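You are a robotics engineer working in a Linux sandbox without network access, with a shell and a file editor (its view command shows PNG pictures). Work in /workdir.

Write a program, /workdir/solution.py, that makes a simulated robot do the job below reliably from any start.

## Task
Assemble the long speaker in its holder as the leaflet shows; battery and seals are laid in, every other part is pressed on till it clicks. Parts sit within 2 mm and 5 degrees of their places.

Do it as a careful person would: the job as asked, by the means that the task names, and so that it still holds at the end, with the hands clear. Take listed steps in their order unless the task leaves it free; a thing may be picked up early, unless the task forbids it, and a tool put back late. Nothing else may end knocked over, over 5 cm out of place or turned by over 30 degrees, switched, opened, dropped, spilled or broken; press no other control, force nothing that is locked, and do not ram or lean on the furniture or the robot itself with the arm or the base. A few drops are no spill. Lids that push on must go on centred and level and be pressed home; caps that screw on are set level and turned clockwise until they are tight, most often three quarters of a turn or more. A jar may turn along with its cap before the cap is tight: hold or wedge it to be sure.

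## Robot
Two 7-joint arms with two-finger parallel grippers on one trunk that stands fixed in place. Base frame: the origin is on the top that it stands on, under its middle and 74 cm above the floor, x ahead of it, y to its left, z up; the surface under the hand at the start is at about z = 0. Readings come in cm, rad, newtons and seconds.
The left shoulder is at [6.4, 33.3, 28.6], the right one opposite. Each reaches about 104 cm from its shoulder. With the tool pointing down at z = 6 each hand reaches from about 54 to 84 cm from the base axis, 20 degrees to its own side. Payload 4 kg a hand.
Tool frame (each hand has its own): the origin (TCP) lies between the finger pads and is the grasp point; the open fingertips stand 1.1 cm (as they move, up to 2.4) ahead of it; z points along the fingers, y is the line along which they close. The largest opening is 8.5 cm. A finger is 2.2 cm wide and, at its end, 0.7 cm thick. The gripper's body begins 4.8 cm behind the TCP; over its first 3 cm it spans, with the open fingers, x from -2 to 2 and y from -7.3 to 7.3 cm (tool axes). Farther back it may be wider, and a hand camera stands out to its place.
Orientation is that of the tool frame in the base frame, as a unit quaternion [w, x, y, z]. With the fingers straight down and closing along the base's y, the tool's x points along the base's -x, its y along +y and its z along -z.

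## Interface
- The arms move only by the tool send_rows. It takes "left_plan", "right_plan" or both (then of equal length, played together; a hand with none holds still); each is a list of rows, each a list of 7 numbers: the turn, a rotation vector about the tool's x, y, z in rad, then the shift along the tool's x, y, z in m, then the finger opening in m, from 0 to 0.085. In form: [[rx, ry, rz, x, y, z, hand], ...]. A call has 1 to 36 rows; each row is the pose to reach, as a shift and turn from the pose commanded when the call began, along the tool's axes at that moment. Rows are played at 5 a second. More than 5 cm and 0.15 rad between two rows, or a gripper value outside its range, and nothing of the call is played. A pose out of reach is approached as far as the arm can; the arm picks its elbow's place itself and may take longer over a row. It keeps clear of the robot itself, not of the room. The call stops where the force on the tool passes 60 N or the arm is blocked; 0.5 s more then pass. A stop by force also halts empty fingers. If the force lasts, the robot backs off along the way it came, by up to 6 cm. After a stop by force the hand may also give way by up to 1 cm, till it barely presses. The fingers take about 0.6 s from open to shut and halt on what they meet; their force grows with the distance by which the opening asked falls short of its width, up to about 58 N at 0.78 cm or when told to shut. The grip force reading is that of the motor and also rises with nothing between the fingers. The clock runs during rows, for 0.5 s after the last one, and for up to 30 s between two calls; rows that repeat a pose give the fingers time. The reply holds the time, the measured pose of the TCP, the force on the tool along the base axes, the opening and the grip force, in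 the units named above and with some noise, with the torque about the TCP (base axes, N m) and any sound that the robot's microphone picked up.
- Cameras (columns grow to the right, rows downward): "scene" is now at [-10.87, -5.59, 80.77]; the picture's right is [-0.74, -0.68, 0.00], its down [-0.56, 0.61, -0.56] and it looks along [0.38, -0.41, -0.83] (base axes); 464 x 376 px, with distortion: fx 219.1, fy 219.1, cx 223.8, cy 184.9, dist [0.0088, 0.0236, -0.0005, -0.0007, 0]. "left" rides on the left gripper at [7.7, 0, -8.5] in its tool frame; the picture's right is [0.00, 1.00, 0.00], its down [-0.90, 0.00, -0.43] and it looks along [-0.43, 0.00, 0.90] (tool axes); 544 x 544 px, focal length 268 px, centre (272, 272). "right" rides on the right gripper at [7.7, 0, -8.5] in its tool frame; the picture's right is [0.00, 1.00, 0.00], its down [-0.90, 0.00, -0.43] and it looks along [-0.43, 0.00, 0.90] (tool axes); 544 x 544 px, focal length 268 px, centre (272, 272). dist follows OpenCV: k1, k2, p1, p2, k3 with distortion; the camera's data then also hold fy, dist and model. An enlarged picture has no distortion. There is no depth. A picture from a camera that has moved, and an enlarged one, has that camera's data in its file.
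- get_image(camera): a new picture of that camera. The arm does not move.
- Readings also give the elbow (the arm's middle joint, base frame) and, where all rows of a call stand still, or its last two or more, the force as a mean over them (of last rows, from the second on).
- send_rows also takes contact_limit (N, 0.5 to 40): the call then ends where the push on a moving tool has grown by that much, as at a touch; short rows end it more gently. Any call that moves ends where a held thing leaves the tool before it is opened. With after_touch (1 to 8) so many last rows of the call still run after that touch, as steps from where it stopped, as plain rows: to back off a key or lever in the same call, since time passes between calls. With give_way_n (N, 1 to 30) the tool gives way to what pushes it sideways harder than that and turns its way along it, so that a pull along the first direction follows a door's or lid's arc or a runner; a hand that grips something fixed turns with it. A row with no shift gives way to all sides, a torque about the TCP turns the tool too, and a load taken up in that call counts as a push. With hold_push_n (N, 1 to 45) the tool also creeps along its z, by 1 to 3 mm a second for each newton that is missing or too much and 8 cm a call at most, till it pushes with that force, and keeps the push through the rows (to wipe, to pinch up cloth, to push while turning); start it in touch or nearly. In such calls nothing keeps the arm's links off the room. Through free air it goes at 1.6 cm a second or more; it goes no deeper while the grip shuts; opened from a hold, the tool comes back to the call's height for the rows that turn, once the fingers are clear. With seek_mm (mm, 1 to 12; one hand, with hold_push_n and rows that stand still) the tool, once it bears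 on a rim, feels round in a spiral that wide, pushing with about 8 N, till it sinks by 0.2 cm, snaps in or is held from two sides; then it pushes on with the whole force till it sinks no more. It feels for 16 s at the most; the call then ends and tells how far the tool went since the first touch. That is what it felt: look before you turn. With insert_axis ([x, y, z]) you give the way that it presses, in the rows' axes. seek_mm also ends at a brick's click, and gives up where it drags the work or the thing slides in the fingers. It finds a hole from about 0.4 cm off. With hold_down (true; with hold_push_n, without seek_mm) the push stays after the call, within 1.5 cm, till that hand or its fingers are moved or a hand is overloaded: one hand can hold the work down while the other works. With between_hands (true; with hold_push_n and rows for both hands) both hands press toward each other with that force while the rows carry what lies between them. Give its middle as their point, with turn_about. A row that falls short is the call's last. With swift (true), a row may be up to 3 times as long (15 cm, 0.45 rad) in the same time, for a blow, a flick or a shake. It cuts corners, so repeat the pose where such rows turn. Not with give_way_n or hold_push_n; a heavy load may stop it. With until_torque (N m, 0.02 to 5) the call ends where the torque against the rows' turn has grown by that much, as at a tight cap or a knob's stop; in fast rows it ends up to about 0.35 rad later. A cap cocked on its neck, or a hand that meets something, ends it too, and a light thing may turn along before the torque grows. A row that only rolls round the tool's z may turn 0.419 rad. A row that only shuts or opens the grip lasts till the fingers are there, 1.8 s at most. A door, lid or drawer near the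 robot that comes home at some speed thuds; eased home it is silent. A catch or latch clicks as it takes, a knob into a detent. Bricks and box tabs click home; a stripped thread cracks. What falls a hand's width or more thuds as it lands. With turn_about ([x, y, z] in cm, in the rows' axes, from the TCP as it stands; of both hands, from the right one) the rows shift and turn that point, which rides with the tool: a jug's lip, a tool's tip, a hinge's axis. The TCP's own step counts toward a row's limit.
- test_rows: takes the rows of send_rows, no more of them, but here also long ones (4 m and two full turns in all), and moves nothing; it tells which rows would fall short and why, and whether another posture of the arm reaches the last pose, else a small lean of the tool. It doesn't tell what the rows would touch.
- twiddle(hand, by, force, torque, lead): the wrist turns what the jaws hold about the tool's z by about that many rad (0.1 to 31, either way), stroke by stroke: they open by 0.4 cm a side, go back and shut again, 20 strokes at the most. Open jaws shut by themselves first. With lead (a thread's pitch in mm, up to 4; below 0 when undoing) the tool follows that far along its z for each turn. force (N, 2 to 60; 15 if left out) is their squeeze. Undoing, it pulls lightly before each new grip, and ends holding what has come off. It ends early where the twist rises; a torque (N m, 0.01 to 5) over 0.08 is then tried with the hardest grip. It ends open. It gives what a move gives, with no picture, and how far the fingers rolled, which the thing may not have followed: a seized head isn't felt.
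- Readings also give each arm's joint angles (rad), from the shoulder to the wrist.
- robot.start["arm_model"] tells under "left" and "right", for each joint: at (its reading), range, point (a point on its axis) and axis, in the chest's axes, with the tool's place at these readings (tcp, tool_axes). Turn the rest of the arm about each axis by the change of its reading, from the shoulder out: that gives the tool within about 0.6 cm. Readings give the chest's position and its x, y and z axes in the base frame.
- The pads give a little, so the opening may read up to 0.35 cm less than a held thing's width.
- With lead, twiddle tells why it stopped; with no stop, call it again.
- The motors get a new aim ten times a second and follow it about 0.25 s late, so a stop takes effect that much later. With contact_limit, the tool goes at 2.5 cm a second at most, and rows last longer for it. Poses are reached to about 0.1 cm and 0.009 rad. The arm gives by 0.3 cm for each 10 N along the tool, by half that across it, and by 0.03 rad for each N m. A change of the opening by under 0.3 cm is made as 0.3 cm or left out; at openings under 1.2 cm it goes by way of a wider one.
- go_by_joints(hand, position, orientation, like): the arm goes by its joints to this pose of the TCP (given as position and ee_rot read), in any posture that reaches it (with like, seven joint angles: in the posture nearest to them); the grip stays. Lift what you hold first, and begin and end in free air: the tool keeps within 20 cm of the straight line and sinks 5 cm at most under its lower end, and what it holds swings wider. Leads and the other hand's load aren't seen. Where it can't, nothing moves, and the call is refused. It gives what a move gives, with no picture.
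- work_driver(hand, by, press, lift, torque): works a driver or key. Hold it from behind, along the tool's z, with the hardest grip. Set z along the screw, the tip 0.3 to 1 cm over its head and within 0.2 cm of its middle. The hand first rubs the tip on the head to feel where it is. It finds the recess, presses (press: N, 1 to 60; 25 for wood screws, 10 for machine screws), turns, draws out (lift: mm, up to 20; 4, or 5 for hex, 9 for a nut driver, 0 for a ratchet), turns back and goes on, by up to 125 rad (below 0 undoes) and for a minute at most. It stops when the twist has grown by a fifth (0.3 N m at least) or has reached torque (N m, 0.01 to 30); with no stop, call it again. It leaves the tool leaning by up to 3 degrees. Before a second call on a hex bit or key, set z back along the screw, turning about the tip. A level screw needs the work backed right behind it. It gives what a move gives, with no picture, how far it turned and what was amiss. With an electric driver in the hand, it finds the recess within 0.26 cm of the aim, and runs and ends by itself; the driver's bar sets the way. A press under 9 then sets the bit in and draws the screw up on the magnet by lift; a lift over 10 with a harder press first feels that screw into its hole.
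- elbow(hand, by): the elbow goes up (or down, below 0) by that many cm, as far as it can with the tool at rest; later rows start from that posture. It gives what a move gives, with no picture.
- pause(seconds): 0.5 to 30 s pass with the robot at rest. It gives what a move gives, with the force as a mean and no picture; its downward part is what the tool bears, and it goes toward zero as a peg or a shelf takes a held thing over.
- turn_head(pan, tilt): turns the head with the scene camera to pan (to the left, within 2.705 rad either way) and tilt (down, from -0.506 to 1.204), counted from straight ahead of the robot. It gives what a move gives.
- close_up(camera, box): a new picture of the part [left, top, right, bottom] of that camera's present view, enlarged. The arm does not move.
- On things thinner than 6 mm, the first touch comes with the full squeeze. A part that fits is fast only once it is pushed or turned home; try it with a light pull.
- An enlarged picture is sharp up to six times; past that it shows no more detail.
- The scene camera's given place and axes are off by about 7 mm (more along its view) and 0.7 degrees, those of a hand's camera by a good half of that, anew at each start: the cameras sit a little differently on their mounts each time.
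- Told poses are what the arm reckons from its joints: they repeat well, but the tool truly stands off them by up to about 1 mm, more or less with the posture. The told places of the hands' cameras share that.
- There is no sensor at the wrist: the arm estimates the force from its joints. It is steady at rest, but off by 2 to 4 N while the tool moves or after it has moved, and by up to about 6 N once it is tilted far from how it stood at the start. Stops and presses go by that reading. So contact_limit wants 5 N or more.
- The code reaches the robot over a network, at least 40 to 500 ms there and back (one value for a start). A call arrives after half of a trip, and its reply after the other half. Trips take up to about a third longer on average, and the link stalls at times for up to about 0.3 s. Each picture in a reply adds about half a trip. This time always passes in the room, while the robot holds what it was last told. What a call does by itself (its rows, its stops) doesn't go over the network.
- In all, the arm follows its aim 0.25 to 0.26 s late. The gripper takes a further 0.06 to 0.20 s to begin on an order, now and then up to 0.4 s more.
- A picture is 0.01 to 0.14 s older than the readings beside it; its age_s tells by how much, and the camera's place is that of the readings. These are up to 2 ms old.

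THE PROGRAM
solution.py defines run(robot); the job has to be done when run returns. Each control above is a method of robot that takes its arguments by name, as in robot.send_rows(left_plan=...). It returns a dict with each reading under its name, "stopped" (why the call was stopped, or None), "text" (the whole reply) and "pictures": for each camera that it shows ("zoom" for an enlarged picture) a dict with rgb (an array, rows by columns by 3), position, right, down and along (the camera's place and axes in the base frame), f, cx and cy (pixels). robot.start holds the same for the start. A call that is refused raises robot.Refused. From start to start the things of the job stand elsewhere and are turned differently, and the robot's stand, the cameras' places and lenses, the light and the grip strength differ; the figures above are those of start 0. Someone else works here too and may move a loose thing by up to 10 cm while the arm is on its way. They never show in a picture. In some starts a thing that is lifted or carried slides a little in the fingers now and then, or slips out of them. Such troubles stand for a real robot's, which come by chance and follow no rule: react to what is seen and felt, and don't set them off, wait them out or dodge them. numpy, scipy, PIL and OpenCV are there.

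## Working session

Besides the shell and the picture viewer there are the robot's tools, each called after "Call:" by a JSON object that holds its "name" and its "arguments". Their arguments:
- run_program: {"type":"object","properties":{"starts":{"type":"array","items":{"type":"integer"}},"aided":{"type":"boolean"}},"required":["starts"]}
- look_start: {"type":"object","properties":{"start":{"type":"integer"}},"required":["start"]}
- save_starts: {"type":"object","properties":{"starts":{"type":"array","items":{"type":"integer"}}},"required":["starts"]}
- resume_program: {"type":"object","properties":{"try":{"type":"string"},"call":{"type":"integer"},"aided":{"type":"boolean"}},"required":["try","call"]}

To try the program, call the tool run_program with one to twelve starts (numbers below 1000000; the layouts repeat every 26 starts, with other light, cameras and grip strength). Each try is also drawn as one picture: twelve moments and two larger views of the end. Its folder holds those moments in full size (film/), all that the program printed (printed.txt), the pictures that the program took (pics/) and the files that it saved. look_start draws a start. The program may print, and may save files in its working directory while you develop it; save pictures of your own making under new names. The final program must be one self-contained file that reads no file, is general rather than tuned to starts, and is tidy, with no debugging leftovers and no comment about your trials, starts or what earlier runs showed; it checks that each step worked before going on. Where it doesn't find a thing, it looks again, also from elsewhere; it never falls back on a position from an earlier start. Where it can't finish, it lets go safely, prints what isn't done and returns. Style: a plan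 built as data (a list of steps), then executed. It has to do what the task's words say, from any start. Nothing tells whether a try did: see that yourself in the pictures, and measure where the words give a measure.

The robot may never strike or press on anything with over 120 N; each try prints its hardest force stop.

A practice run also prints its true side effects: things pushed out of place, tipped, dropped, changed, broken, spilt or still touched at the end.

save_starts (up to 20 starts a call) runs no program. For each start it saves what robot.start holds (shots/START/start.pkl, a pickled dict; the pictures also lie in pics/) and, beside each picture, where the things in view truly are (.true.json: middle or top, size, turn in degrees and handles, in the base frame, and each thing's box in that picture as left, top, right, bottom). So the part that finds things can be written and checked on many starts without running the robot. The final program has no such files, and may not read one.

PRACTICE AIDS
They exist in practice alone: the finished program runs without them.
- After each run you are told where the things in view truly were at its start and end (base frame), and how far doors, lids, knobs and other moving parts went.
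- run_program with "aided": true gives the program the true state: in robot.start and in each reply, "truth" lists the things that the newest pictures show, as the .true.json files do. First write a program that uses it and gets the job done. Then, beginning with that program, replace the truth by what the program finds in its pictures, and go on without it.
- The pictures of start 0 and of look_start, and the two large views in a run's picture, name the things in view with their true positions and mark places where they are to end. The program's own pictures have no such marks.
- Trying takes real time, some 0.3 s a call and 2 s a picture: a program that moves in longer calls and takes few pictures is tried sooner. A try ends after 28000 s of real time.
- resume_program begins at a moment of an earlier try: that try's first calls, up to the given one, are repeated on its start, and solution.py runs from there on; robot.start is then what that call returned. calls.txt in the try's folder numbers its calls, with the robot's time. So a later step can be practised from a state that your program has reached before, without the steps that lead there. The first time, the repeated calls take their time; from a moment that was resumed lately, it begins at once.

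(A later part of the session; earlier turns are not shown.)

```bash
cd /workdir; cat src/h_job.py
```

```text
# ---------------------------------------------------------------- doing the job

ATTEMPTS = 16
LOOKS = 6
POOR_GRIP = 3.5


class Search:
    """Tells where the way into a seat most likely is, given the places where the part caught."""

    def __init__(self, free_along):
        self.spots = np.stack(np.meshgrid(*[np.linspace(-0.4, 0.4, 81)] * 2), axis=-1).reshape(-1, 2)
        self.odds = np.exp(-(self.spots ** 2).sum(1) / (2 * 0.1 ** 2))
        self.window = np.array([np.inf if free_along else 0.055, 0.055])
        self.hops_left = 12 if free_along else 30

    def next_after(self, missed):
        self.hops_left -= 1
        if self.hops_left < 0:
            raise Trouble("it does not go in")
        self.odds *= 1 - 0.95 * np.exp(-(((self.spots - missed) / self.window) ** 4).sum(1))
        return self.spots[self.odds.argmax()]


def wiping_path(centre, radius):
    """Tool poses that sweep the corners of the shut fingertips round a circle, each no lower than at the centre."""
    corners = np.array([(1.1 * x, 0.72 * y, tip_ahead(0)) for x in BOTH for y in BOTH]) @ centre[:3, :3].T
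    path = []
    for angle in np.linspace(0, 4 * np.pi, 33):
        places = np.outer(np.arange(0, 2, 0.02), turn("z", angle)[:, 0]) - corners.mean(0) * (1, 1, 0)
        radii = np.linalg.norm((places[:, None] + corners)[..., :2], axis=2)
        last = (radii.max(1) < min(1.4 + 0.15 * angle, radius)).sum()
        outer = radii[last] > min(1.5, radii[last].max() - 0.3)
        path.append(shifted(centre, places[last] + (corners[:, 2].min() - corners[outer, 2].min()) * UP))
    return path


@dataclass
class Way:
    """A part, the frame of it that a hold is to take, and the spot where it is laid down if not at its seat."""
    cost: float
    part: Part
    frame: np.ndarray
    hold: Hold
    spot: np.ndarray = None


def unfinished(lean, before):
    """The cost of setting a part down at a lean, from which it falls either upright or into another lie."""
    if lean < 0.45:
        return 15 * lean ** 2
    return 10 + 3 * lean + 30 * max(lean - 1.5, 0) if lean < before - 0.5 else 35


class Job:
    def __init__(self, robot):
        self.scene = Scene()
        self.hands = {side: Hand(robot, side) for side in SHOULDER}
        self.hand = self.hands["left"]
        self.hold, self.picked_from, self.failed_holds, self.pressed_in_vain = None, None, [], False
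        self.spots, self.unseen, self.tried = None, None, []
        self.shell, self.before = None, None

    # -- moving about

    def travel(self, hand, goal):
        """Takes the hand to the goal: an empty one high and by the joints, a full one along a low line if it can."""
        balls, things = gripper_balls(round(hand.width, 1)), self.scene.obstacles(hand.part)
        if hand.part:
            balls = np.vstack([balls, placed(hand.held, balls_of(hand.part.kind.shape))])
        floor = 26 if self.scene.shell is None else 2.5 if hand.part else 10
        far = np.abs(joints_for(hand.side, goal) - hand.joints).max() > 0.35
        tipping = abs(goal[2, 2] - hand.pose[2, 2]) > 0.3
        swings, glides = [(self.swing, max(floor, 5) + more) for more in (0, 10, 20)], [(self.glide, floor)]
        moves = swings + glides if far and (tipping or not hand.part) else glides + swings
        if not any(move(hand, goal, balls, things, height) for move, height in moves):
            raise Trouble(f"there is no way for the {hand.side} hand")

    @staticmethod
    def glide(hand, goal, balls, things, floor):
        way = route(hand, goal, balls, things, min(floor, max(bottom(tool, balls) for tool in (hand.pose, goal))))
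        stops = [way[0], *way, way[-1], goal] if way else []
        for first in range(0, len(stops), 12):
            hand.lift_elbow()
            try:
                hand.go(*stops[first:first + 12], stride=1.5 if hand.part else 3.0)
            except OutOfReach:
                return False
        return bool(way)

    @staticmethod
    def swing(hand, goal, balls, things, floor):
        start, way = swing_route(hand, goal, balls, things, floor)
        if way and (start[2, 3] > hand.pose[2, 3] or not hand.part and abs(hand.opening - hand.width) > 0.3):
            hand.go(start)
        arrived = bool(way) and all(map(hand.swing_to, way))
        if arrived:
            hand.go(goal)
        return arrived

    def park(self, hand):
        """Folds the arm up, turned away from the other one as far as the room allows."""
        outward = np.sign(SHOULDER[hand.side][1])
        for swing in outward * np.arange(1.3, -0.3, -0.15):
            tool = pose(SHOULDER[hand.side] + turn("z", swing) @ (27, 0, 10), turn("z", swing + np.pi) @ DOWN)
            if room_for(hand.side, tool, gripper_balls(WIDE_OPEN), self.scene.things()) >= 3:
                return self.travel(hand, tool)

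    def bring(self, side, opening, goal):
        """Brings the empty hand of that side to the goal, with the other one out of its way."""
        hand = self.hands[side]
        if self.hand is not hand:
            self.park(self.hands["left" if side == "right" else "right"])
            self.hand = hand
        if hand.mount_error is None:
            hand.calibrate()
        hand.opening = opening
        self.travel(hand, goal)
        return hand

    # -- finding things

    def find_workplace(self):
        """Finds the shell in its holder and the leaflet behind it, then the parts."""
        scene = self.scene
        for side, tool in FIRST_OUTLOOKS:
            overview = self.bring(side, WIDE_OPEN, tool).look_round()
            view, spots = overview.among(scene.things()), lattice(range(6, 61, 3), range(-75, 46, 3))
            for seen in sightings(view, SHELL_IN_HOLDER, 2, spots[view.shows(spots)])[:2]:
                if self.confirm_workplace(view, seen.frame):
                    self.spots = scene.table_spots()
                    self.unseen = np.ones(len(self.spots))
                    return self.take_stock(overview)
        raise Trouble("the holder and the leaflet are not to be seen")

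    def confirm_workplace(self, overview, frame):
        scene = self.scene
        view = self.hand.look_at(SHELL_IN_HOLDER, frame, 1, scene.things())
        holder = find([view], SHELL_IN_HOLDER, frame, (0.3, 0.3, 0.03, 0.002, 0.002, 0.02))
        ways_round = [on_table(holder.frame) @ flat_pose(0, 0, 0, yaw) for yaw in (0, np.pi)]
        bench = max(ways_round, key=lambda way: way[0, 1])
        foot = bench @ pose((0, 23, 0))
        leaflet = find([overview], LEAFLET, leaflet_frame(foot), (3, 1.5, 0.01, 0.002, 0.002, 0.05), foot, 0.3)
        if min(holder.match, leaflet.match) < 0.5:
            return False
        view = view.among([(Shape(9.0, SHELL.blocks[0]), bench)])
        scene.shell = max(ways_round, key=lambda way: fit([view], FITTINGS, way, (0.1, 0.1, 0.03, 0, 0, 0.005)).match)
        scene.bench = bench
        scene.furniture += [(SURROUNDINGS, bench), (LEAFLET, leaflet.frame)]
        return True

    def survey(self, kinds, fallen=None):
        """Looks over the table from one place after another till no part of these kinds is missing."""
        for look in range(LOOKS):
            if (look or not fallen) and not any(map(self.scene.missing, kinds)):
                return
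            things, balls = self.scene.things(), gripper_balls(WIDE_OPEN)
            free = [(side, tool) for side, tool in outlooks()
                    if reaches(side, tool) and room_for(side, tool, balls, things) >= 3]
            worth = [in_sight(tool, self.spots, things) @ self.unseen * (1 if side == self.hand.side else 0.7)
                     for side, tool in free]
            side, tool = free[np.argmax(worth)]
            self.take_stock(self.bring(side, WIDE_OPEN, tool).look_round(), fallen)

    def look_down(self, side, tool):
        view = self.bring(side, WIDE_OPEN, tool).look_at(HOLDER, self.scene.shell, 1)
        self.scene.align(view)
        return view

    def note_holder(self):
        """Keeps a picture of the holder from straight above, so that a part that falls onto it will stand out."""
        scene, things = self.scene, self.scene.things()
        tools = [scene.shell @ pose(26 * UP, turn("z", yaw) @ DOWN @ turn("y", lean)) @ pose(-MOUNT[:3, 3])
                 for yaw in np.arange(0, 2 * np.pi, np.pi / 8) for lean in (0, -0.25, -0.5)]
        tools = [tool for tool in tools if in_sight(tool, carry(scene.shell, HOLDER.corners), []).all()]
        outlook = min(product(SHOULDER, tools), key=lambda pair: strain(*pair, WIDE_OPEN, things, 1.5) + np.abs(
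            joints_for(*pair) - self.hands[pair[0]].joints).max() + 5 * (pair[0] != self.hand.side))
        self.before = outlook, self.look_down(*outlook)

    def search_holder(self, kind):
        """Looks for a part of that kind where the holder looks unlike it did before the step; tells whether one is there."""
        scene, shape, (outlook, before) = self.scene, kind.shape, self.before
        view = self.look_down(*outlook)
        changed, scale = changes(before, view), view.focal / (view.eye[2] - 3)
        on_holder = HOLDER.box.outside(carry(inverse(scene.shell), view.points_at(3))) < 1
        density = cv2.GaussianBlur(changed * on_holder, (0, 0), 0.5 * shape.radius * scale)
        if density.max() < 0.12:
            return False
        places = [view.points_at(level + shape.middle[2]).reshape(-1, 3)[density.argmax()] for level in (1.5, 4.8)]
        close = self.hand.look_at(shape, pose(places[0]), shape.radius, scene.things())
        close.mask = sample(cv2.dilate(changed, np.ones((7, 7))), view.project(close.points_at(3)))
        found = max((identify(close, kind, place) for place in places), key=lambda found: merit(close, shape, found.frame))
        if found.match > 0.3:
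            scene.loose.append(Part(kind, found.frame, close, on_holder=True))
        return found.match > 0.3

    def search_round(self, place, kind):
        """Looks for a part of that kind however it lies, first near the place."""
        scene = self.scene
        self.spots, self.tried = np.vstack([scene.table_spots(), scene.shell_spots()]), []
        self.unseen = 0.03 + np.exp(-(np.linalg.norm(self.spots[:, :2] - place[:2], axis=1) / 10) ** 2)
        self.survey([kind], kind)

    def take_stock(self, overview, fallen=None):
        """Forgets the parts that are gone from the view, and adds the missing ones that it shows."""
        scene = self.scene
        scene.align(overview)
        for part in [part for part in scene.loose if part.view is None]:
            view = overview.among(scene.things(part))
            shown = view.shows(carry(part.frame, part.kind.shape.corners + 0.1 * UP))
            found = locate(view, part.kind, part.frame) if shown.mean() > 0.5 else Fit(part.frame, 0.0)
            if found.match > (0.6 if part.doubtful else 0.42):
                part.frame, part.doubtful = on_table(found.frame), False
            elif shown.all():
                scene.loose.remove(part)
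        for kind in sorted(filter(scene.missing, KINDS), key=lambda kind: kind is fallen):
            (self.pick_out_fallen if kind is fallen else self.pick_out_upright)(overview.among(scene.things()), kind)
        self.unseen *= 1 - 0.9 * in_sight(self.hand.pose, self.spots, scene.things())

    def seen_upright(self, view, kind):
        """The likeliest sightings of a kind that stands on the table."""
        spots = self.spots[view.shows(self.spots + 0.5 * UP) & (self.spots[:, 2] == 0)]
        return [found for found in (sightings(view, kind.shape, kind.turns, spots)[:4] if len(spots) else [])
                if found.match > 0.3 and not self.scene.taken(kind, found.frame)]

    def pick_out_upright(self, view, kind):
        """Takes an enlarged look at each of the likeliest sightings of a kind, and keeps the best ones as parts."""
        scene, looks, seen = self.scene, [], [found.frame for found in self.seen_upright(view, kind)]
        while seen and scene.missing(kind):
            frame, seen = seen[0], [other for other in seen if gap(other, seen[0]) > 1.5]
            looks.append(recognise(self.hand.look_at(kind.shape, frame, 1.5, scene.things()), kind, frame[:3, 3]))
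            for found in sorted(looks, key=lambda found: -found.match):
                if found.match > (0.65 if seen else 0.42) and scene.missing(kind) and not scene.taken(kind, found.frame):
                    scene.loose.append(Part(kind, on_table(found.frame), doubtful=found.match < 0.6))

    def pick_out_fallen(self, view, kind):
        """Takes an enlarged look at the oddest places in the view, and keeps what looks most like the kind."""
        scene, looks = self.scene, []
        fixed, reach = [view.known[0], *scene.furniture], kind.shape.radius
        places = [(carry(found.frame, kind.shape.middle), (found.match / 0.6) ** 8) for found in self.seen_upright(view, kind)]
        places += [(place, strength) for place, strength in odd_places(view) if clearance(as_balls([place]), fixed) > 0.8]
        places = [(place, strength * self.interest(place)) for place, strength in places]
        places = [place for place, interest in sorted(places, key=lambda pair: -pair[1]) if interest > 0]
        while places and len(looks) < 5 and all(found.match < 0.55 for found, _ in looks):
            place, places = places[0], [other for other in places if np.linalg.norm((other - places[0])[:2]) > reach]
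            self.tried.append(place)
            close = self.hand.look_at(kind.shape, pose(place), min(1.5 * reach, reach + 2), scene.things())
            found = identify(close, kind, place, may_be_hidden=False)
            looks.append((replace(found, match=found.match * (not scene.taken(kind, found.frame))), close))
        for found, close in sorted(looks, key=lambda look: -look[0].match)[:1]:
            if found.match > 0.42:
                scene.loose.append(Part(kind, found.frame, close, doubtful=found.match < 0.55))

    def interest(self, place):
        """How likely a place is for what is sought: less so where it has been looked for, and on other parts."""
        gaps = np.linalg.norm(self.spots[:, :2] - place[:2], axis=1)
        covered = clearance(as_balls([place]), [(part.kind.shape, part.frame) for part in self.scene.loose]) < 0.4
        doubts = covered + sum(np.linalg.norm((place - other)[:2]) < 2 for other in self.tried)
        return (gaps.min() < 3) * np.sqrt(self.unseen[gaps.argmin()]) * 0.4 ** doubts

    def sight_shell(self, step, shape, cover):
        """Finds the shell's frame from the shape's edges round the step's seat; tells whether they are to be seen."""
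        scene = self.scene
        view = self.hand.look_at(SHELL, scene.shell, 0, [(step.kind.shape, cover)])
        found = find([view], shape, scene.shell, (0.2, 0.2, 0.05, 0.002, 0.002, 0.005), scene.shell @ pose(step.seat))
        if found.match > 0.4:
            self.shell = found.frame
            scene.move_shell(found.frame)
< truncated lines 271-406 >
...pe, steady.frame, moved.frame) > 0.12
        part.frame = moved.frame if slid else steady.frame
        hand.held = inverse(hand.pose) @ part.frame
        if (moved.match < 0.58 or shape.radius < 3 or self.hold.grip.slide) if slid else steady.match < 0.28:
            raise Trouble("it has slid in the fingers")
        if slid:
            self.hold = replace(self.hold, tool=inverse(hand.held))
        return slid

    def lay_down(self, spot):
        """Puts the held part on the table; how it lies is not known unless it was set down upright."""
        hand, part = self.hand, self.hand.part
        goal = spot @ inverse(hand.held)
        self.travel(hand, shifted(goal, 2.5 * UP))
        if not hand.follow([shifted(goal, 0.9 * UP)], 0.6, contact_limit=10):
            hand.follow([shifted(goal, -0.5 * UP)], 0.15, contact_limit=6)
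        part.lost = tilt_of(spot) > 3 * UPRIGHT or abs(hand.pose[2, 3] - goal[2, 3]) > 0.3
        hand.release(HOVER)
        part.frame = on_table(part.frame)

    def way_to_drag(self, part):
        """A shift after which the part is easier to take, and a hold on its top that can draw it there."""
        scene, chance = self.scene, np.random.default_rng(len(self.failed_holds))
        slides = sorted(scene.slides(part), key=lambda slide: slide[1] + 0.4 * np.linalg.norm(slide[0]) + chance.random())
        holds = sorted(holds_of(part.kind, tips(0, 0, -0.1, ALONG)), key=self.bother)
        for shift, _ in slides[:8]:
            things = [(shape, shifted(frame, -share * shift)) for shape, frame in scene.round_about(part) for share in (0, 0.5, 1)]
            things.append((part.kind.shape, shifted(part.frame, -0.4 * UP)))
            for hold, summit in product(holds, summits(part.kind, part.frame)):
                frames = [flat_pose(*summit, yaw_of(scene.shell) + k * np.pi / 2) for k in range(4)]
                cost, frame = best_twin(hold, frames, 0, things, 0.03)
                if cost < np.inf:
                    return shift, replace(hold, tool=inverse(part.frame) @ frame @ hold.tool)
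        raise Trouble("no hand can get at it where it lies")

    def drag(self, part):
        """Sets the fingertips on top of the part and draws it to where there is more room to take it."""
        self.hold, self.pressed_in_vain = None, False
        shift, hold = self.way_to_drag(part)
        hand = self.hover_over(part, hold.side, 0.0, part.frame @ hold.tool)
        tool = part.frame @ hold.tool
        hand.go(shifted(tool, 1.2 * UP), stride=1, contact_limit=10)
        hand.follow([shifted(tool, -1.2 * UP)], 0.15, contact_limit=6)
        pressing = shifted(hand.pose, -7 * give_of(hold.side, tool) @ UP)
        hand.play([pressing] * 2, loaded=True)
        hand.follow([shifted(pressing, shift + 0.3 * unit(shift))] * 2, 0.25, loaded=True, contact_limit=18)
        hand.follow([shifted(hand.pose, HOVER * UP)], 0.5)

    def fetch(self, step):
        """Takes a part for the step, upright and in a hold that can seat it; a poor grip is not tried twice running."""
        for _ in range(10):
            if not self.scene.parts(step.kind):
                raise Trouble("it is not to be found")
            way = self.choose(step)
            if way is None or all(hold and hold.grip.cost > POOR_GRIP for hold in (way.hold, self.hold)):
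                self.drag(way.part if way else self.scene.parts(step.kind)[-1])
                raise Trouble("it had to be drawn aside")
            if self.inspect(way):
                hand = self.hand
                self.take(way.part, way.hold)
                if way.spot is None:
                    self.sight_held((0.1, 0.025 + abs(hand.width - way.hold.grip.width), 0.025, 0.005, 0.005, 0.02))
                    hand.rise(1.5)
                    return way.part
                hand.rise(1.5)
                self.lay_down(way.spot)
                if way.part.lost:
                    self.scene.loose.remove(way.part)
                    self.search_round(way.spot[:3, 3], way.part.kind)
        raise Trouble("no hold suits it")

    def peeking(self, tool):
        """The tool pose moved aside so far that a long part in the hand leaves the shell's rim in view."""
        hand, scene, shape = self.hand, self.scene, self.hand.part.kind.shape
        rim, balls = carry(scene.shell, SHELL.blocks[0].outline(0.5)[0] + 4.8 * UP), gripper_balls(round(hand.width, 1))
        places = [shifted(tool, scene.shell[:3, 0] * way) for way in (-3.5, 3.5) if shape.radius > 6]
        places = [there for there in places
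                  if reaches(hand.side, there) and room_for(hand.side, there, balls, scene.things(hand.part)) > 0.5]
        return max([tool, *places], key=lambda there: in_sight(there, rim, [(shape, there @ hand.held)]).sum())

    def aim_at_seat(self, step):
        """Brings the held part over its seat; gives the tool pose that seats the part."""
        hand, scene, part = self.hand, self.scene, self.hand.part
        height = max(assembly(scene.done).high[2] - step.seat[2], 0) + 1.0
        for _ in range(3):
            cost, seat = scene.seat_strain(self.hold, step, part, hand.joints[6])
            if cost == np.inf:
                break
            seat = inverse(scene.shell) @ seat
            self.travel(hand, self.peeking(shifted(scene.shell @ seat, height * UP) @ inverse(hand.held)))
            if not self.sight_held((0.05, 0.03, 0.03, 0.01, 0.03, 0.02)):
                if not self.sight_shell(step, assembly(scene.done), part.frame):
                    raise Trouble("the shell is not to be seen")
                return self.shell @ seat @ inverse(hand.held)
        raise Trouble("it cannot be seated as it is held")

    def hemmed_in(self):
        """Whether the held part has no room to move across the shell."""
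        hand, across, ends = self.hand, self.scene.shell[:3, 1], []
        start = shifted(hand.pose, 0.06 * UP)
        for side in (*BOTH, 0):
            hand.play([shifted(start, 0.18 * side * across)] * 3, loaded=True)
            ends.append((hand.pose[:3, 3] + GIVE * hand.force) @ across)
        return ends[0] - ends[1] < 0.18

    def lower(self, step, goal):
        """Lowers the held part to its seat, feeling for the way in where it catches."""
        hand, axes = self.hand, self.scene.shell[:3, :2]
        search, hop = Search(step.free_along), np.zeros(3)
        hand.go(at_height(goal, hand.pose[2, 3]), stride=1)
        hand.follow([shifted(goal, 2.2 * UP)], 0.8, contact_limit=8)
        rest = hand.force
        while True:
            hand.follow([shifted(goal, hop - 0.25 * UP)], 0.15, contact_limit=6)
            caught = hand.pose[2, 3] - goal[2, 3]
            if caught < step.entry or caught < step.entry + 0.18 and self.hemmed_in():
                return
            while hand.pose[2, 3] - goal[2, 3] > max(caught - 0.15, step.entry - 0.08):
                missed = (hand.pose[:3, 3] - goal[:3, 3]) * (1, 1, 0)
                hand.aim = shifted(hand.aim, 0.6 * (missed - hop - GIVE * (hand.force - rest) * (1, 1, 0)))
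                hop = axes @ search.next_after(missed @ axes)
                over, aside = (shifted(goal, place + (caught + 0.15) * UP) for place in (missed, hop))
                hand.play([over, over, aside, aside, *[shifted(aside, -0.45 * UP)] * 2], loaded=True)

    def let_go(self):
        """Frees the fingers; where the shell leaves them no room to open, they slide off the part's end."""
        hand, grip = self.hand, self.hold.grip
        hand.part = None
        for slide in (grip.slide, 0.8, 0.8):
            hand.set_opening(grip.width + grip.slack + 0.1 * (grip.slide > 0))
            if grip.slide:
                hand.follow([shifted(hand.pose, self.scene.shell[:3, 0] * slide)] * 2, 0.25)
                hand.set_opening(grip.width - 0.6)
            if hand.width < hand.opening + 0.3:
                break
        hand.follow([shifted(hand.pose, 4 * UP)], 0.5)

    def put_in(self, step):
        """Takes a part to the step's seat and leaves it there."""
        part = self.fetch(step)
        goal = self.aim_at_seat(step)
        self.lower(step, goal)
        if step.clicks and not self.hold.grip.drop:
            self.hand.press(13, self.hand.pose[2, 3] - goal[2, 3] + 0.15)
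        self.let_go()
        self.pressed_in_vain = False
        return part

    def wipe(self, step, tool):
        """Sweeps the shut fingertips round just over the collar, so that a ring that has caught on it drops."""
        hand, opening = self.hand, self.hand.opening
        path = wiping_path(pose((*carry(self.shell, step.seat)[:2], tool[2, 3] + 0.24), tool[:3, :3]), step.collar + 0.17)
        hand.opening = 0.0
        hand.go(shifted(path[0], UP), stride=0.8)
        hand.follow([*path, path[0], shifted(path[0], UP)], 0.3)
        hand.opening = opening

    def hover_to_press(self, step, part):
        """Brings a hand over the step's seat; gives the tool pose in which its fingertips are on the seated part."""
        scene = self.scene
        seats, things = twins(step.kind, scene.shell @ pose(step.seat)), scene.things(part)

        def strain_of(hold):
            cost, seat = best_twin(hold, seats, hold.grip.width, things, 0.02)
            return cost + 80 * step.clicks * give_of(hold.side, seat @ hold.tool)[2, 2], seat

        hold = next(iter(self.ranked(step.kind, step.kind.presses, strain_of)), None)
        if hold is None:
            raise Trouble("no hand can press it")
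        tool = self.shell @ inverse(scene.shell) @ strain_of(hold)[1] @ hold.tool
        self.bring(hold.side, hold.grip.width, shifted(tool, HOVER * UP))
        return tool

    def press_home(self, step, part):
        """Presses the part with the fingertips: firmly where it has to click and is felt in its seat, else lightly."""
        tool, hand = self.hover_to_press(step, part), self.hand
        if step.collar:
            self.wipe(step, tool)
        hand.go(shifted(tool, 1.2 * UP), stride=1, contact_limit=10)
        hand.follow([shifted(tool, -0.3 * UP)], 0.15, contact_limit=6)
        felt = -0.1 < hand.pose[2, 3] - tool[2, 3] < 0.5
        hand.press(52 if step.clicks and felt else 12, 0.8)
        hand.follow([shifted(hand.pose, UP)], 0.5)
        hand.rise(HOVER - 1)

    def sits(self, step, part):
        """Makes sure by sight that a part that is only laid in lies in its seat."""
        frame, aside, above = self.sight_seat(step)
        if frame is None:
            part.lost = True
            raise Trouble("it is not at its seat")
        part.frame = frame
        return aside < 0.2 and above < (0.22 if step.collar else 0.45)

    def clicks(self):
        return sum(hand.clicks for hand in self.hands.values())

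    def install(self, step, part, clicks):
        """Puts a part in, unless one already lies at the seat, and presses till it is home."""
        part = part or self.put_in(step)
        for _ in range(3):
            if not step.clicks or self.clicks() == clicks:
                self.press_home(step, part)
            if self.clicks() > clicks if step.clicks else self.sits(step, part):
                self.scene.loose.remove(part)
                self.scene.done += (step,)
                return
        self.pressed_in_vain = True
        raise Trouble("it does not click" if step.clicks else "it lies askew")

    def free_hand(self):
        """Backs the hand off, and lays down what it holds: at a free spot, or else where it came from."""
        hand = self.hand
        if not hand.part:
            hand.set_opening(max(hand.opening, hand.width + 0.3))
        hand.follow([shifted(hand.pose, np.clip(15 - hand.pose[2, 3], 0, HOVER) * UP)], 0.5, contact_limit=20)
        if hand.part:
            hold = replace(self.hold, tool=inverse(hand.held))
            spot = self.scene.spot_for(hand.part, hold, landing(hand.part.kind, hand.part.frame, hold)[0])
            self.lay_down(self.picked_from if spot is None else spot)

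    def withdraw(self):
        """Empties the hand, right below itself if it can go nowhere else, and folds the arm up."""
        try:
            self.free_hand()
        except Trouble:
            if self.hand.part:
                self.hand.follow([at_height(self.hand.pose, 0)], 0.5, contact_limit=8)
                self.hand.release(HOVER)
        self.park(self.hand)

    def left_in_seat(self, step):
        """The part that lies at the step's seat and only has to be pressed, if there is one."""
        self.shell = self.scene.shell
        for part in self.scene.parts(step.kind):
            if not self.pressed_in_vain and gap(pose(part.middle), self.shell @ pose(step.seat)) < 0.8:
                self.hover_to_press(step, part)
                frame, aside, above = self.sight_seat(step)
                if aside < 0.3 and above < step.entry + 0.3:
                    part.frame, part.lost = frame, False
                    return part
        return None

    def recover(self, step, clicks):
        """Empties the hand and looks again round the place of the trouble; gives a part that has got into its seat."""
        scene, place = self.scene, self.hand.pose[:3, 3]
        self.failed_holds.append(self.hold)
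        if step.clicks and self.clicks() > clicks:
            self.hand.part = None
            self.free_hand()
            return min(scene.parts(step.kind), key=lambda part: gap(part.frame, scene.shell @ pose(step.seat)))
        self.free_hand()
        if part := self.left_in_seat(step):
            return part
        in_doubt = step.kind.domed or len(self.failed_holds) % 3 == 0
        for part in scene.parts(step.kind):
            part.lost |= in_doubt or part.view is not None or scene.over_shell(part.middle)
        scene.loose = [part for part in scene.loose if not part.lost]
        if not (scene.missing(step.kind) and self.before and self.search_holder(step.kind)):
            self.search_round(place, step.kind)
        return self.left_in_seat(step)

    def perform(self, step):
        self.failed_holds, self.pressed_in_vain, clicks = [], False, self.clicks()
        for attempt in range(ATTEMPTS):
            try:
                if not attempt:
                    self.note_holder()
                return self.install(step, self.recover(step, clicks) if attempt else None, clicks)
            except Exception as trouble:
                print(f"{step.name}: {trouble}")
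        raise Trouble(f"the {step.name} could not be put in")


def run(robot):
    job = Job(robot)
    try:
        job.find_workplace()
        job.survey(KINDS)
        for step in PLAN:
            job.perform(step)
    except Exception as trouble:
        print(f"Stopped: {trouble}")
    try:
        job.withdraw()
    except Exception as trouble:
        print(f"While drawing back: {trouble}")
    undone = [step.name for step in job.scene.todo]
    print(f"Not done: {', '.join(undone)}." if undone else "The speaker is assembled.")
```

```bash
cd /workdir; sed -n 268,410p src/h_job.py
```

```text
        if found.match > 0.4:
            self.shell = found.frame
            scene.move_shell(found.frame)
        return found.match > 0.4

    def sight_seat(self, step):
        """The frame of a part that lies at the step's seat, and how far it is aside and above; none where none does."""
        scene, shape = self.scene, step.kind.shape
        self.hand.set_opening(WIDE_OPEN)
        self.sight_shell(step, (assembly if shape.radius < 6 else in_holder)(scene.done), scene.shell @ pose(step.seat))
        seat = self.shell @ pose(step.seat)
        view = self.hand.look_at(shape, seat, 0.8, [(assembly(scene.done), scene.shell)])
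        found = find([view], shape, seat, (0.15, 0.15, 0.15, 0.05, 0.05, 0.03 * (step.kind.turns != ROUND)))
        if found.match < 0.45 or not (colours_fit(view, shape, found.frame) or view.evidence(shape, found.frame) > 0.55):
            return None, np.inf, np.inf
        errors = carry(inverse(seat) @ found.frame, shape.corners * (0.8, 0.8, 0)) - shape.corners * (0.8, 0.8, 0)
        return found.frame, np.linalg.norm(errors[:, :2], axis=1).max(), errors[:, 2].max()

    # -- choosing holds

    def bother(self, hold):
        """What a hold costs wherever it is used: more with the idle hand, and where the like has failed."""
        return hold.cost + 1.5 * (hold.side != self.hand.side) + 1.2 * sum(map(hold.resembles, self.failed_holds)) ** 2

    def ranked(self, kind, grips, strain_of):
        """The feasible holds with their costs, the cheapest first."""
        costs = {hold: self.bother(hold) + strain_of(hold)[0] for hold in holds_of(kind, grips)}
        return {hold: costs[hold] for hold in sorted(costs, key=costs.get) if costs[hold] < np.inf}

    def ways_to_seat(self, step, part):
        """Ways to pick an upright part: for its seat at once, or to regrip it at a spot."""
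        scene, kind = self.scene, part.kind
        picking = self.ranked(kind, kind.grips, lambda hold: scene.pick_strain(hold, part, twins(kind, part.frame)))
        seating = self.ranked(kind, kind.grips, lambda hold: scene.seat_strain(hold, step, part))
        frames = {hold: scene.pick_strain(hold, part, twins(kind, part.frame))[1] for hold in picking}
        ways = [Way(seating[hold] + picking[hold], part, frames[hold], hold) for hold in seating if hold in picking]
        pairs = [(picking[first] + 2 * seating[second] + REGRIP_COST, first, second)
                 for first in list(picking)[:3] for second in list(seating)[:2]]
        for cost, first, second in sorted(pairs, key=lambda pair: pair[0]):
            if all(cost < way.cost for way in ways) and (spot := scene.spot_for(part, first, second=second)) is not None:
                ways.append(Way(cost, part, frames[first], first, spot))
        return ways

    def ways_to_right(self, part):
        """A way to pick a part however it lies: to turn it towards upright, or to lay it where that can be done.

        On the holder a sure grip matters more than a quick turn.
        """
        scene, kind, frame = self.scene, part.kind, part.frame
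        haste = 0.15 if part.on_holder else 1.0
        plans = [(self.bother(hold) + haste * unfinished(lean_of(kind, turned), lean_of(kind, frame)), hold, turned)
                 for hold in grabs(kind, frame) for turned in (turned_up(kind, frame, hold), frame)]
        plans.sort(key=lambda plan: plan[0])
        handiest = next((hold for _, hold, _ in plans if straddles(kind, frame, hold)), None)
        for hopeful in (True, False):
            strains = ((scene.pick_strain(hold, part, [frame])[0], cost, hold, turned) for cost, hold, turned in plans
                       if (turned is not frame) == hopeful and straddles(kind, frame, hold))
            feasible = [(cost + strain + 8 * drop, hold, lie)
                        for strain, cost, hold, turned in islice((entry for entry in strains if entry[0] < np.inf), 25)
                        for lie, drop in [landing(kind, turned, hold)]]
            for cost, hold, lie in sorted(feasible, key=lambda entry: entry[0])[:4]:
                stuck = lean_of(kind, lie) > max(lean_of(kind, frame) - 0.5, 0.45)
                if (spot := scene.spot_for(part, hold, lie, handiest if stuck else None)) is not None:
                    return [Way(cost + REGRIP_COST, part, frame, hold, spot)]
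        return []

    def ways_to_clear(self, part):
        """Ways to take a neighbour away that lies close to the part."""
        scene, ways, balls = self.scene, [], placed(part.frame, balls_of(part.kind.shape))

        def close(other, frame):
            return frame is None or clearance(balls, [(other.kind.shape, frame)]) < 2

        for other in scene.loose:
            if other is not part and other.view is None and close(other, other.frame):
                frames = twins(other.kind, other.frame)
                picking = self.ranked(other.kind, other.kind.grips, lambda hold: scene.pick_strain(hold, other, frames))
                ways += [Way(CLEARING_COST + picking[hold], other, scene.pick_strain(hold, other, frames)[1], hold, spot)
                         for hold in list(picking)[:2] if not close(other, spot := scene.spot_for(other, hold))]
        return ways

    def choose(self, step):
        """The handiest way to get on with a part for the step, if there is one; a part that has fallen comes first."""
        ways, parts = [], self.scene.parts(step.kind)
        for part in [part for part in parts if part.view] or parts:
            ways += tilt_of(part.frame) < UPRIGHT and self.ways_to_seat(step, part) or self.ways_to_right(part)
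            ways += [] if part.doubtful else self.ways_to_clear(part)
        return min(ways, key=lambda way: way.cost, default=None)

    # -- handling parts

    def hover_over(self, part, side, opening, tool):
        """Brings the hand over a tool pose at the part, and makes sure where the holder is if that is near."""
        scene, hand = self.scene, self.bring(side, opening, shifted(tool, HOVER * UP))
        if HOLDER.box.outside(carry(inverse(scene.shell), part.middle)) < 2:
            scene.align(hand.look_at(HOLDER, scene.shell, 0))
        return hand

    def inspect(self, way):
        """Brings the hand over the part and looks at it; tells whether it lies as the hold needs it to."""
        scene, part, kind, self.hold = self.scene, way.part, way.part.kind, way.hold
        opening = np.clip(way.hold.grip.width + 2.5, 5.0 if part.view else 0.0, WIDE_OPEN)
        hand = self.hover_over(part, way.hold.side, opening, way.frame @ way.hold.tool)
        if part.on_holder:
            found = Fit(part.frame, 1.0)
        else:
            view = hand.look_at(kind.shape, way.frame, 1.0, scene.things(part))
            found = identify(view, kind, part.middle, (part.view, way.frame)) if part.view else locate(view, kind, way.frame)
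        if found.match < (0.33 if part.view and not part.doubtful else 0.4):
            scene.decoys += [part.frame] if part.doubtful else []
            scene.loose.remove(part)
            raise Trouble("it is no longer where it was")
        part.frame = twin_like(kind, found.frame, way.frame) if part.view else on_table(found.frame)
        part.frame, part.doubtful = min(ways_up(kind, part.frame), key=lambda frame: tilt_of(frame) > np.pi - 0.5), False
        return (angle_between(part.frame, way.frame) < 0.2 and (way.spot is not None or tilt_of(part.frame) < UPRIGHT)
                and scene.pick_strain(way.hold, part, [part.frame], 0.08)[0] < np.inf)

    def take(self, part, hold):
        """Closes the fingers on the part that the hand is over."""
        hand, grip, tool = self.hand, hold.grip, part.frame @ hold.tool
        hand.opening = grip.opening
        depth = carry(part.frame, part.kind.shape.skin)[:, 2].max() - bottom(tool, gripper_balls(grip.opening))
        hand.go(shifted(tool, (depth + 0.5) * UP), contact_limit=15)
        if hand.follow([tool, tool], 0.4, contact_limit=10) and hand.pose[2, 3] > tool[2, 3] + 0.2:
            raise Trouble("the fingers meet something")
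        hand.set_opening(grip.width - grip.squeeze)
        while not grip.seats and hand.width < hand.opening + 0.12 and hand.opening > max(grip.width - 1.5, 0.2):
            hand.set_opening(hand.opening - 0.4)
        hand.part, hand.held, self.picked_from = part, inverse(hand.pose) @ part.frame, part.frame
        part.view, part.on_holder = None, False
        hand.feel_part()

    def sight_held(self, leeway):
        """Finds how the part really lies in the hand, and tells whether it has slid; a small one then has to be laid down."""
        hand, part, shape = self.hand, self.hand.part, self.hand.part.kind.shape
        view, pads = hand.look_at(shape, part.frame, 0.6), hand.pose @ pose((0, 0, tip_ahead(hand.width) - 0.3))
        steady = fit([view], shape, part.frame, leeway, pads)
        moved = find([view], shape, part.frame, (0.25, leeway[1] + 0.025, 0.25, 0.01, 0.08, 0.02), pads)
        slid = moved.match > steady.match + 0.1 and view.apart(shape, steady.frame, moved.frame) > 0.12
        part.frame = moved.frame if slid else steady.frame
        hand.held = inverse(hand.pose) @ part.frame
        if (moved.match < 0.58 or shape.radius < 3 or self.hold.grip.slide) if slid else steady.match < 0.28:
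            raise Trouble("it has slid in the fingers")
```

```bash
cd /workdir; cat src/g_scene.py; cat src/d_arms.py
```

```text
# ---------------------------------------------------------------- the plan

@dataclass(frozen=True)
class Step:
    """A part and its seat (x, y, z of its underside) in the shell's frame.

    Once it is less than entry over the seat it is past every edge that could catch it. A part that does not click is
    only laid in; a ring goes over a collar of the given radius.
    """
    name: str
    kind: Kind
    seat: tuple
    entry: float
    free_along: bool = False
    clicks: bool = True
    collar: float = 0.0


PLAN = [
    Step("battery", BATTERY, (-5.0, 0, 1.2), 0.35, clicks=False),
    Step("battery clip", CLIP, (-3.6, 0, 1.9), 0.3, free_along=True),
    Step("board", BOARD, (4.8, 0, 1.8), 0.35),
    Step("module", MODULE, (2.1, 0, 1.96), 0.27, free_along=True),
    Step("baffle", BAFFLE, (0, 0, 4.23), 0.35),
    Step("first seal", SEAL, (-6.6, 0, 5.23), 0.55, clicks=False, collar=1.8),
    Step("second seal", SEAL, (2.8, 0, 5.23), 0.55, clicks=False, collar=1.8),
    Step("first driver", DRIVER, (-6.6, 0, 3.78), 0.45),
    Step("second driver", DRIVER, (2.8, 0, 3.78), 0.45),
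    Step("bass disc", DISC, (-1.9, 0, 4.73), 0.3),
    Step("button", BUTTON, (7.6, -1.5, 5.35), 0.4),
    Step("knob", KNOB, (7.6, 1.1, 5.35), 0.4),
    Step("grille", GRILLE, (-1.9, 0, 5.23), 0.35),
]


@cache
def assembly(steps):
    """The shell with the parts of these steps in their seats."""
    return Shape(0.1, *SHELL.blocks, *(block.moved(*step.seat) for step in steps for block in step.kind.shape.blocks))


@cache
def in_holder(steps):
    return Shape(0.15, *assembly(steps).blocks, *HOLDER.blocks)


# ---------------------------------------------------------------- what lies where

REGRIP_COST, CLEARING_COST = 5.0, 20.0
UPRIGHT = 0.04


@dataclass(eq=False)
class Part:
    """A loose part. One that has fallen keeps the view in which it was found; a doubtful one may be something else.

    One that was seen to be new on the holder needs no second look.
    """
    kind: Kind
    frame: np.ndarray
    view: View = None
    doubtful: bool = False
    on_holder: bool = False
    lost: bool = False

    @property
    def middle(self):
        return carry(self.frame, self.kind.shape.middle)


class Scene:
    """The furniture, the shell with the steps done so far, and the loose parts that have been seen."""

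    def __init__(self):
        self.furniture = [(TRUNK, np.eye(4))]
        self.bench, self.shell = None, None
        self.loose, self.done, self.decoys = [], (), []

    @property
    def todo(self):
        return PLAN[len(self.done):]

    def things(self, without=None):
        built = [] if self.shell is None else [(assembly(self.done), self.shell), (HOLDER, self.shell)]
        return self.furniture + built + [(part.kind.shape, part.frame) for part in self.loose if part is not without]

    def obstacles(self, without):
        """The things as a passing hand takes them: all but the furniture are solid boxes."""
        return self.furniture + [(shape.hull, frame) for shape, frame in self.things(without)[len(self.furniture):]]

    def parts(self, kind):
        return [part for part in self.loose if part.kind is kind]

    def missing(self, kind):
        return sum(step.kind is kind for step in self.todo) > len(self.parts(kind))

    def over_shell(self, place):
        return HOLDER.box.outside(carry(inverse(self.shell), place)) < 0

    def move_shell(self, frame):
        for part in self.loose:
            if part.on_holder:
                part.frame = on_table(frame) @ inverse(self.shell) @ part.frame
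        self.shell = on_table(frame)

    def align(self, view):
        """Puts the shell where this view shows it, so that what else the view shows fits in with it."""
        found = find([view], in_holder(self.done), self.shell, (0.25, 0.25, 0.02, 0, 0, 0.003), grain=0.08)
        if found.match > 0.45 and len(view.edges(in_holder(self.done), found.frame)[0]) > 80:
            self.move_shell(found.frame)

    def taken(self, kind, frame):
        """Whether something known lies at the frame that could be mistaken for a part of this kind."""
        seats = [self.shell @ pose(step.seat) for step in self.done if step.kind is kind]
        return any(gap(other, frame) < 1.2 for other in [*seats, *self.decoys, *(part.frame for part in self.loose)])

    def table_spots(self):
        """Places on the table where a part might lie."""
        spots = carry(self.bench, lattice(range(-30, 58, 3), range(-33, 41, 3)))
        fixed = [*self.furniture, (HOLDER, self.shell)]
        return spots[[clearance(np.array([[*spot[:2], 0.5, 0]]), fixed) > 0.2 for spot in spots]]

    def shell_spots(self):
        """Places on the holder and the shell where a part might have fallen, each as high as what is there."""
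        spots = lattice(np.arange(-11, 11.1, 2.75), (-4.3, 0, 4.3)) + 0.8 * UP
        for block in assembly(self.done).blocks:
            spots[:, 2] = np.maximum(spots[:, 2], block.top * (block.outside(spots) < 0))
        return carry(self.shell, spots)

    def free_frames(self, part, lie, room):
        """For each place on the table, the nearest first, the frames in which the part has that much room in that lie."""
        shape, things = part.kind.shape, self.things(part)
        places = carry(self.bench, lattice(range(-24, 41, 4), range(-24, 21, 4)))
        for place in sorted(places, key=lambda place: np.linalg.norm(place - [part.middle, self.shell[:3, 3]], axis=1).sum()):
            if clearance(as_balls([place]), things) > room:
                frames = [flat_pose(*place, yaw) @ lie for yaw in np.arange(0, 2 * np.pi, np.pi / 12)]
                yield [frame for frame in frames if clearance(placed(frame, balls_of(shape)), things) > room]

    def spot_for(self, part, first, lie=np.eye(4), second=None):
        """A frame at which the first hold can lay the part down in that lie, and the second can take it up."""
        things, start = self.things(part), joints_for(first.side, part.frame @ first.tool)
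        for frames in chain(self.free_frames(part, lie, 2.8), self.free_frames(part, lie, 1.2)):
            for frame in sorted(frames, key=lambda frame: np.abs(joints_for(first.side, frame @ first.tool) - start).max()):
                if best_twin(first, [frame], first.grip.width + 1.0, things, 0.8)[0] < 1.5 and (second is None or best_twin(
                        second, twins(part.kind, frame) if tilt_of(lie) < UPRIGHT else [frame],
                        second.grip.width + 1.0, things, 0.8)[0] < 1.5):
                    return frame
        return None

    def round_about(self, part):
        """The things as they hem a part in: the shell is solid from outside, and has thick walls from inside."""
        inside = CAVITY.outside(carry(inverse(self.shell), part.middle)) < 0
        return [*self.things(part), (THICK_WALLS if inside else SHELL.hull, self.shell)]

    def pick_strain(self, hold, part, frames, slack=0.0):
        """Loose things may be brushed aside for a pick, but not the shell or the holder."""
        needed = (-0.03 if self.over_shell(part.middle) else -0.3) - slack
        return best_twin(hold, frames, hold.grip.opening, self.round_about(part), needed)

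    def slides(self, part):
        """Level shifts that the part has room for, each with the cost of taking it from there."""
        kind, things = part.kind, self.round_about(part)
        skin = carry(part.frame, kind.shape.skin[::len(kind.shape.skin) // 400 + 1]) + 0.15 * UP
        touching = min(clearance(as_balls(skin), things), 0) - 0.06
        holds = [hold for hold in grabs(kind, part.frame) if hold.side == "left" and not hold.lean]
        holds = sorted((hold for hold in holds if straddles(kind, part.frame, hold)), key=lambda hold: hold.cost)[:60]
        hands = [(hold.cost, placed(part.frame @ hold.tool, gripper_balls(hold.grip.opening))) for hold in holds]
        for yaw in yaw_of(self.shell) + np.arange(0, 2 * np.pi, np.pi / 8):
            shifts = np.outer(np.arange(0.25, 5.1, 0.25), turn("z", yaw)[:, 0])
            for shift in list(takewhile(lambda shift: clearance(as_balls(skin + shift), things) > touching, shifts))[::-3]:
                yield shift, min((cost + 30 * max(0.2 - clearance(balls + np.r_[shift, 0], things), 0) for cost, balls in hands), default=0)

    def seat_strain(self, hold, step, part, wrist=None):
        if not hold.grip.seats:
            return np.inf, None
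        frames = twins(step.kind, self.shell @ pose(step.seat + hold.grip.drop * UP))[:1 if hold.grip.slide else None]
        return best_twin(hold, frames, hold.grip.width + hold.grip.slack, self.things(part), -0.03, wrist)


# ---------------------------------------------------------------- the arms

UPPER_ARM, FOREARM, WRIST_TO_TOOL = 42.08, 31.43, 30.95
SHOULDER = {"left": np.array([6.0, 33.0, 28.58]), "right": np.array([6.0, -33.0, 28.58])}
JOINT_SIGNS = {"left": np.array([-1, 1, 1, 1, 1, 1, 1]), "right": np.array([1, 1, -1, 1, -1, 1, -1])}
JOINT_LOW = np.array([-2.6, -0.25, 0, 0.3, -2.0, 0.2, -np.pi])
JOINT_HIGH = np.array([2.6, 1.6, 0, 2.5, 2.0, 1.95, np.pi])
HALF_TURN = np.diag([-1.0, -1.0, 1.0])
GIVE = np.array([0.015, 0.015, 0.03])


class Trouble(Exception):
    """A step did not go as it should."""


class OutOfReach(Trouble):
    """The arm could not follow a move in the posture that it had."""


def joints_for(side, tool):
    """The joint angles for a tool pose, with the elbow up; the arm is stretched where the pose is too far."""
    wrist = tool[:3, 3] - WRIST_TO_TOOL * tool[:3, 2] - SHOULDER[side]
    bend = np.clip((wrist @ wrist - UPPER_ARM ** 2 - FOREARM ** 2) / (2 * UPPER_ARM * FOREARM), -1, 1)
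    elbow, swing = np.arccos(bend), np.arctan2(wrist[1], wrist[0])
    lift = np.arctan2(np.hypot(*wrist[:2]), wrist[2]) - np.arctan2(FOREARM * np.sin(elbow), UPPER_ARM + FOREARM * bend)
    rest = (turn("z", swing) @ turn("y", lift + elbow)).T @ tool[:3, :3] @ HALF_TURN
    return np.array([swing, lift, 0, elbow, np.arctan2(rest[1, 2], rest[0, 2]), np.arccos(np.clip(rest[2, 2], -1, 1)),
                     np.arctan2(rest[2, 1], -rest[2, 0])])


def tool_at(side, joints):
    swing, lift, _, elbow = joints[:4]
    upper, fore = turn("z", swing) @ turn("y", lift), turn("z", swing) @ turn("y", lift + elbow)
    axes = fore @ turn("z", joints[4]) @ turn("y", joints[5]) @ turn("z", joints[6]) @ HALF_TURN
    return pose(SHOULDER[side] + UPPER_ARM * upper[:, 2] + FOREARM * fore[:, 2] + WRIST_TO_TOOL * axes[:, 2], axes)


def give_of(side, tool):
    """How far the tool gives way to a force: a matrix in cm for each newton."""
    joints = joints_for(side, tool)
    levers = np.array([(tool_at(side, joints + 1e-3 * step) - tool_at(side, joints))[:3, 3] for step in np.eye(7)])
    return 10 * levers.T @ levers + 0.015 * (np.eye(3) + np.outer(tool[:3, 2], tool[:3, 2]))


def arm_balls(side, joints):
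    """Balls that cover the upper arm and the forearm."""
    swing = turn("z", joints[0])
    elbow = SHOULDER[side] + UPPER_ARM * swing @ turn("y", joints[1])[:, 2]
    wrist = elbow + FOREARM * swing @ turn("y", joints[1] + joints[3])[:, 2]
    centres = np.vstack([np.linspace(SHOULDER[side], elbow, 6)[2:], np.linspace(elbow, wrist, 5)[1:]])
    return np.c_[centres, np.full(len(centres), 6.0)]


def reaches(side, tool, count=7):
    joints = joints_for(side, tool)
    return ((JOINT_LOW <= joints) & (joints <= JOINT_HIGH))[:count].all()


def between(start, end, stride, swing=0.12):
    """Poses along the straight way from start to end, the end among them."""
    step = step_of(inverse(start) @ end)
    count = int(max(np.linalg.norm(step[:3]) / stride, np.linalg.norm(step[3:]) / swing)) + 1
    return [start @ nudge(step * (k + 1) / count) for k in range(count)]


class Hand:
    """One arm with its gripper and camera; held is the pose, in the tool's frame, of the part that it holds."""

    def __init__(self, robot, side):
        self.robot, self.side = robot, side
        self.mount_error, self.offset = None, np.zeros(3)
        self.opening, self.clicks = WIDE_OPEN, 0
        self.part, self.held = None, None
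        self.read(robot.start)
        self.aim = self.reading

    @property
    def pose(self):
        return shifted(self.reading, self.offset)

    def read(self, reply):
        axes = Rotation.from_quat(np.roll(reply[self.side + "_ee_rot"], -1)).as_matrix()
        self.reading = pose(reply[self.side + "_position"], axes)
        self.force = np.array(reply[self.side + "_wrist_force"])
        self.width = reply[self.side + "_width"]
        self.joints = reply[self.side + "_joint angles"] * JOINT_SIGNS[self.side]
        self.stopped = reply["stopped"]
        self.listen(reply)

    def listen(self, reply):
        self.clicks += "snap" in (reply.get("heard") or "")

    def feel_part(self):
        """Keeps track of the held part, and notices its loss."""
        if self.part:
            self.part.frame = self.pose @ self.held
            if self.width < self.opening + 0.12 or "left the tool" in (self.stopped or ""):
                self.part.lost, self.part = True, None
                raise Trouble("it is not between the fingers")

    def play(self, poses, loaded=False, **options):
        """Sends the tool through the poses in one call; tells why it was stopped, if it was."""
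        goals = [shifted(goal, -self.offset) for goal in poses]
        steps = [step_of(inverse(self.aim) @ goal) for goal in goals]
        rows = [[*step[3:].tolist(), *(step[:3] / 100).tolist(), self.opening / 100] for step in steps]
        try:
            self.read(self.robot.send_rows(**{self.side + "_plan": rows}, **options))
        except self.robot.Refused as refusal:
            raise Trouble(f"a move of the {self.side} hand was refused: {refusal}") from None
        lag = self.reading[:3, 3] - goals[-1][:3, 3]
        if loaded and not self.stopped:
            self.aim = goals[-1]
        elif self.stopped or np.linalg.norm(lag) > 0.4:
            self.aim = shifted(self.reading, -GIVE * self.force)
        elif np.linalg.norm(self.force) < 5:
            self.aim = shifted(pose(goals[-1][:3, 3], self.reading[:3, :3]), 0.35 * lag)
        else:
            self.aim = goals[-1]
        self.feel_part()
        return self.stopped

    def follow(self, waypoints, stride=3.0, **options):
        """Sends the tool along straight lines; a repeated waypoint is a rest."""
        poses = [shifted(self.aim, self.offset)]
        for waypoint in waypoints:
            poses += between(poses[-1], waypoint, stride)
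        for chunk in (poses[first:first + 22] for first in range(1, len(poses), 22)):
            if self.play(chunk, **options) or np.linalg.norm(self.pose[:3, 3] - chunk[-1][:3, 3]) > 0.8:
                return self.stopped or "it fell short"
        return None

    def go(self, *waypoints, stride=3.0, **options):
        """A move that has to arrive."""
        stopped = self.follow([*waypoints, waypoints[-1]], stride, **options)
        if stopped:
            raise (Trouble if self.stopped else OutOfReach)(f"the {self.side} hand did not arrive: {stopped}")

    def swing_to(self, joints):
        """Goes by the joints, which also puts the elbow up; tells whether the arm was willing to."""
        goal = tool_at(self.side, joints)
        orientation = np.roll(Rotation.from_matrix(goal[:3, :3]).as_quat(), 1).tolist()
        try:
            self.read(self.robot.go_by_joints(hand=self.side, position=goal[:3, 3].tolist(), orientation=orientation,
                                              like=(joints * JOINT_SIGNS[self.side]).tolist()))
        except self.robot.Refused:
            return False
        self.aim = self.reading if self.stopped else pose(goal[:3, 3], self.reading[:3, :3])
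        self.feel_part()
        if self.stopped:
            raise Trouble(f"the {self.side} hand did not arrive: {self.stopped}")
        return True

    def lift_elbow(self):
        """Puts the elbow up again where it has drifted aside."""
        if abs(self.joints[2]) > 0.5:
            try:
                self.read(self.robot.elbow(hand=self.side, by=15))
            except self.robot.Refused:
                return
            self.feel_part()

    def winding(self):
        """The whole turns that the last joint has made."""
        return 2 * np.pi * round((self.joints[6] - joints_for(self.side, self.pose)[6]) / (2 * np.pi))

    def rise(self, height, stride=1.5):
        self.go(shifted(self.pose, height * UP), stride=stride)

    def press(self, force, depth):
        """Presses straight down till a click, the force or the depth is reached or the hand skids, and lets up again."""
        start, rest, clicks = self.pose, self.force.clip(-2, 2), self.clicks
        lead, give = np.zeros(3), give_of(self.side, start) @ UP
        for _ in range(8):
            missing, moved = (force * UP + rest - self.force).clip(-14, 14), self.pose[:3, 3] - start[:3, 3]
            if self.clicks > clicks or missing[2] < 3 or moved[2] < -depth or np.linalg.norm(moved[:2]) > 0.35:
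                break
            lead -= 0.9 * give * missing[2] + GIVE * missing * (1, 1, 0)
            if self.play([shifted(start, lead)] * 2, loaded=True):
                break
        self.play([at_height(start, self.pose[2, 3] + 0.05)] * 2)

    def set_opening(self, opening):
        self.opening = float(np.clip(opening, 0, WIDE_OPEN))
        self.play([shifted(self.aim, self.offset)] * 2)

    def release(self, height):
        self.part = None
        self.set_opening(self.width + 1.0)
        self.rise(height)

    def picture(self, box):
        reply = self.robot.close_up(camera=self.side, box=[float(edge) for edge in box])
        self.listen(reply)
        return reply["pictures"]["zoom"]

    def box_round(self, points):
        """The square part of the camera's view that holds the points."""
        seen = carry(inverse(self.pose @ MOUNT @ self.mount_error), points)
        pixels = np.clip(272 + 267.9 * seen[:, :2] / np.maximum(seen[:, 2:], 1), 0, 544)
        half = np.clip(np.ptp(pixels, axis=0).max() / 2 + 8, 46, 272)
        middle = np.clip((pixels.min(0) + pixels.max(0)) / 2, half, 544 - half)
        return np.r_[middle - half, middle + half]

    def view_of(self, picture):
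        camera = camera_pose(picture)
        tool = camera @ inverse(MOUNT)
        self.offset = tool[:3, 3] - self.reading[:3, 3]
        return View(picture, camera @ self.mount_error, [(gripper_shape(round(self.width, 1)), tool)])

    def look_at(self, shape, frame, margin, things=()):
        """An enlarged view of a shape and of a margin round it."""
        points = carry(frame, shape.corners + margin * np.sign(shape.corners - shape.middle) * (1, 1, 0))
        return self.view_of(self.picture(self.box_round(points))).among(things)

    def look_round(self):
        """The camera's whole view, put together from four enlarged pictures."""
        tiles = [[self.picture((x, y, x + 272, y + 272)) for x in (0, 272)] for y in (0, 272)]
        whole = np.vstack([np.hstack([tile["rgb"] for tile in row]) for row in tiles])
        return self.view_of({**tiles[0][0], "rgb": whole})

    def calibrate(self):
        """Finds how the camera really sits, from the edges of the open fingers."""
        boxes = ((40, 270, 230, 460), (314, 270, 504, 460), (182, 364, 362, 544))
        views = [View(self.picture(box), MOUNT) for box in boxes]
        rough = find(views, FingerEdges(), np.eye(4), (0.45, 0.45, 0.7, 0.004, 0.004, 0.005), MOUNT, 0.1).frame
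        best = find(views, FingerEdges(), rough, (0.15, 0.15, 0.2, 0.006, 0.006, 0.006), rough @ MOUNT, 0.05)
        if best.match < 0.6:
            raise Trouble(f"the {self.side} camera does not see its fingers well")
        self.mount_error = inverse(best.frame @ MOUNT) @ MOUNT
```

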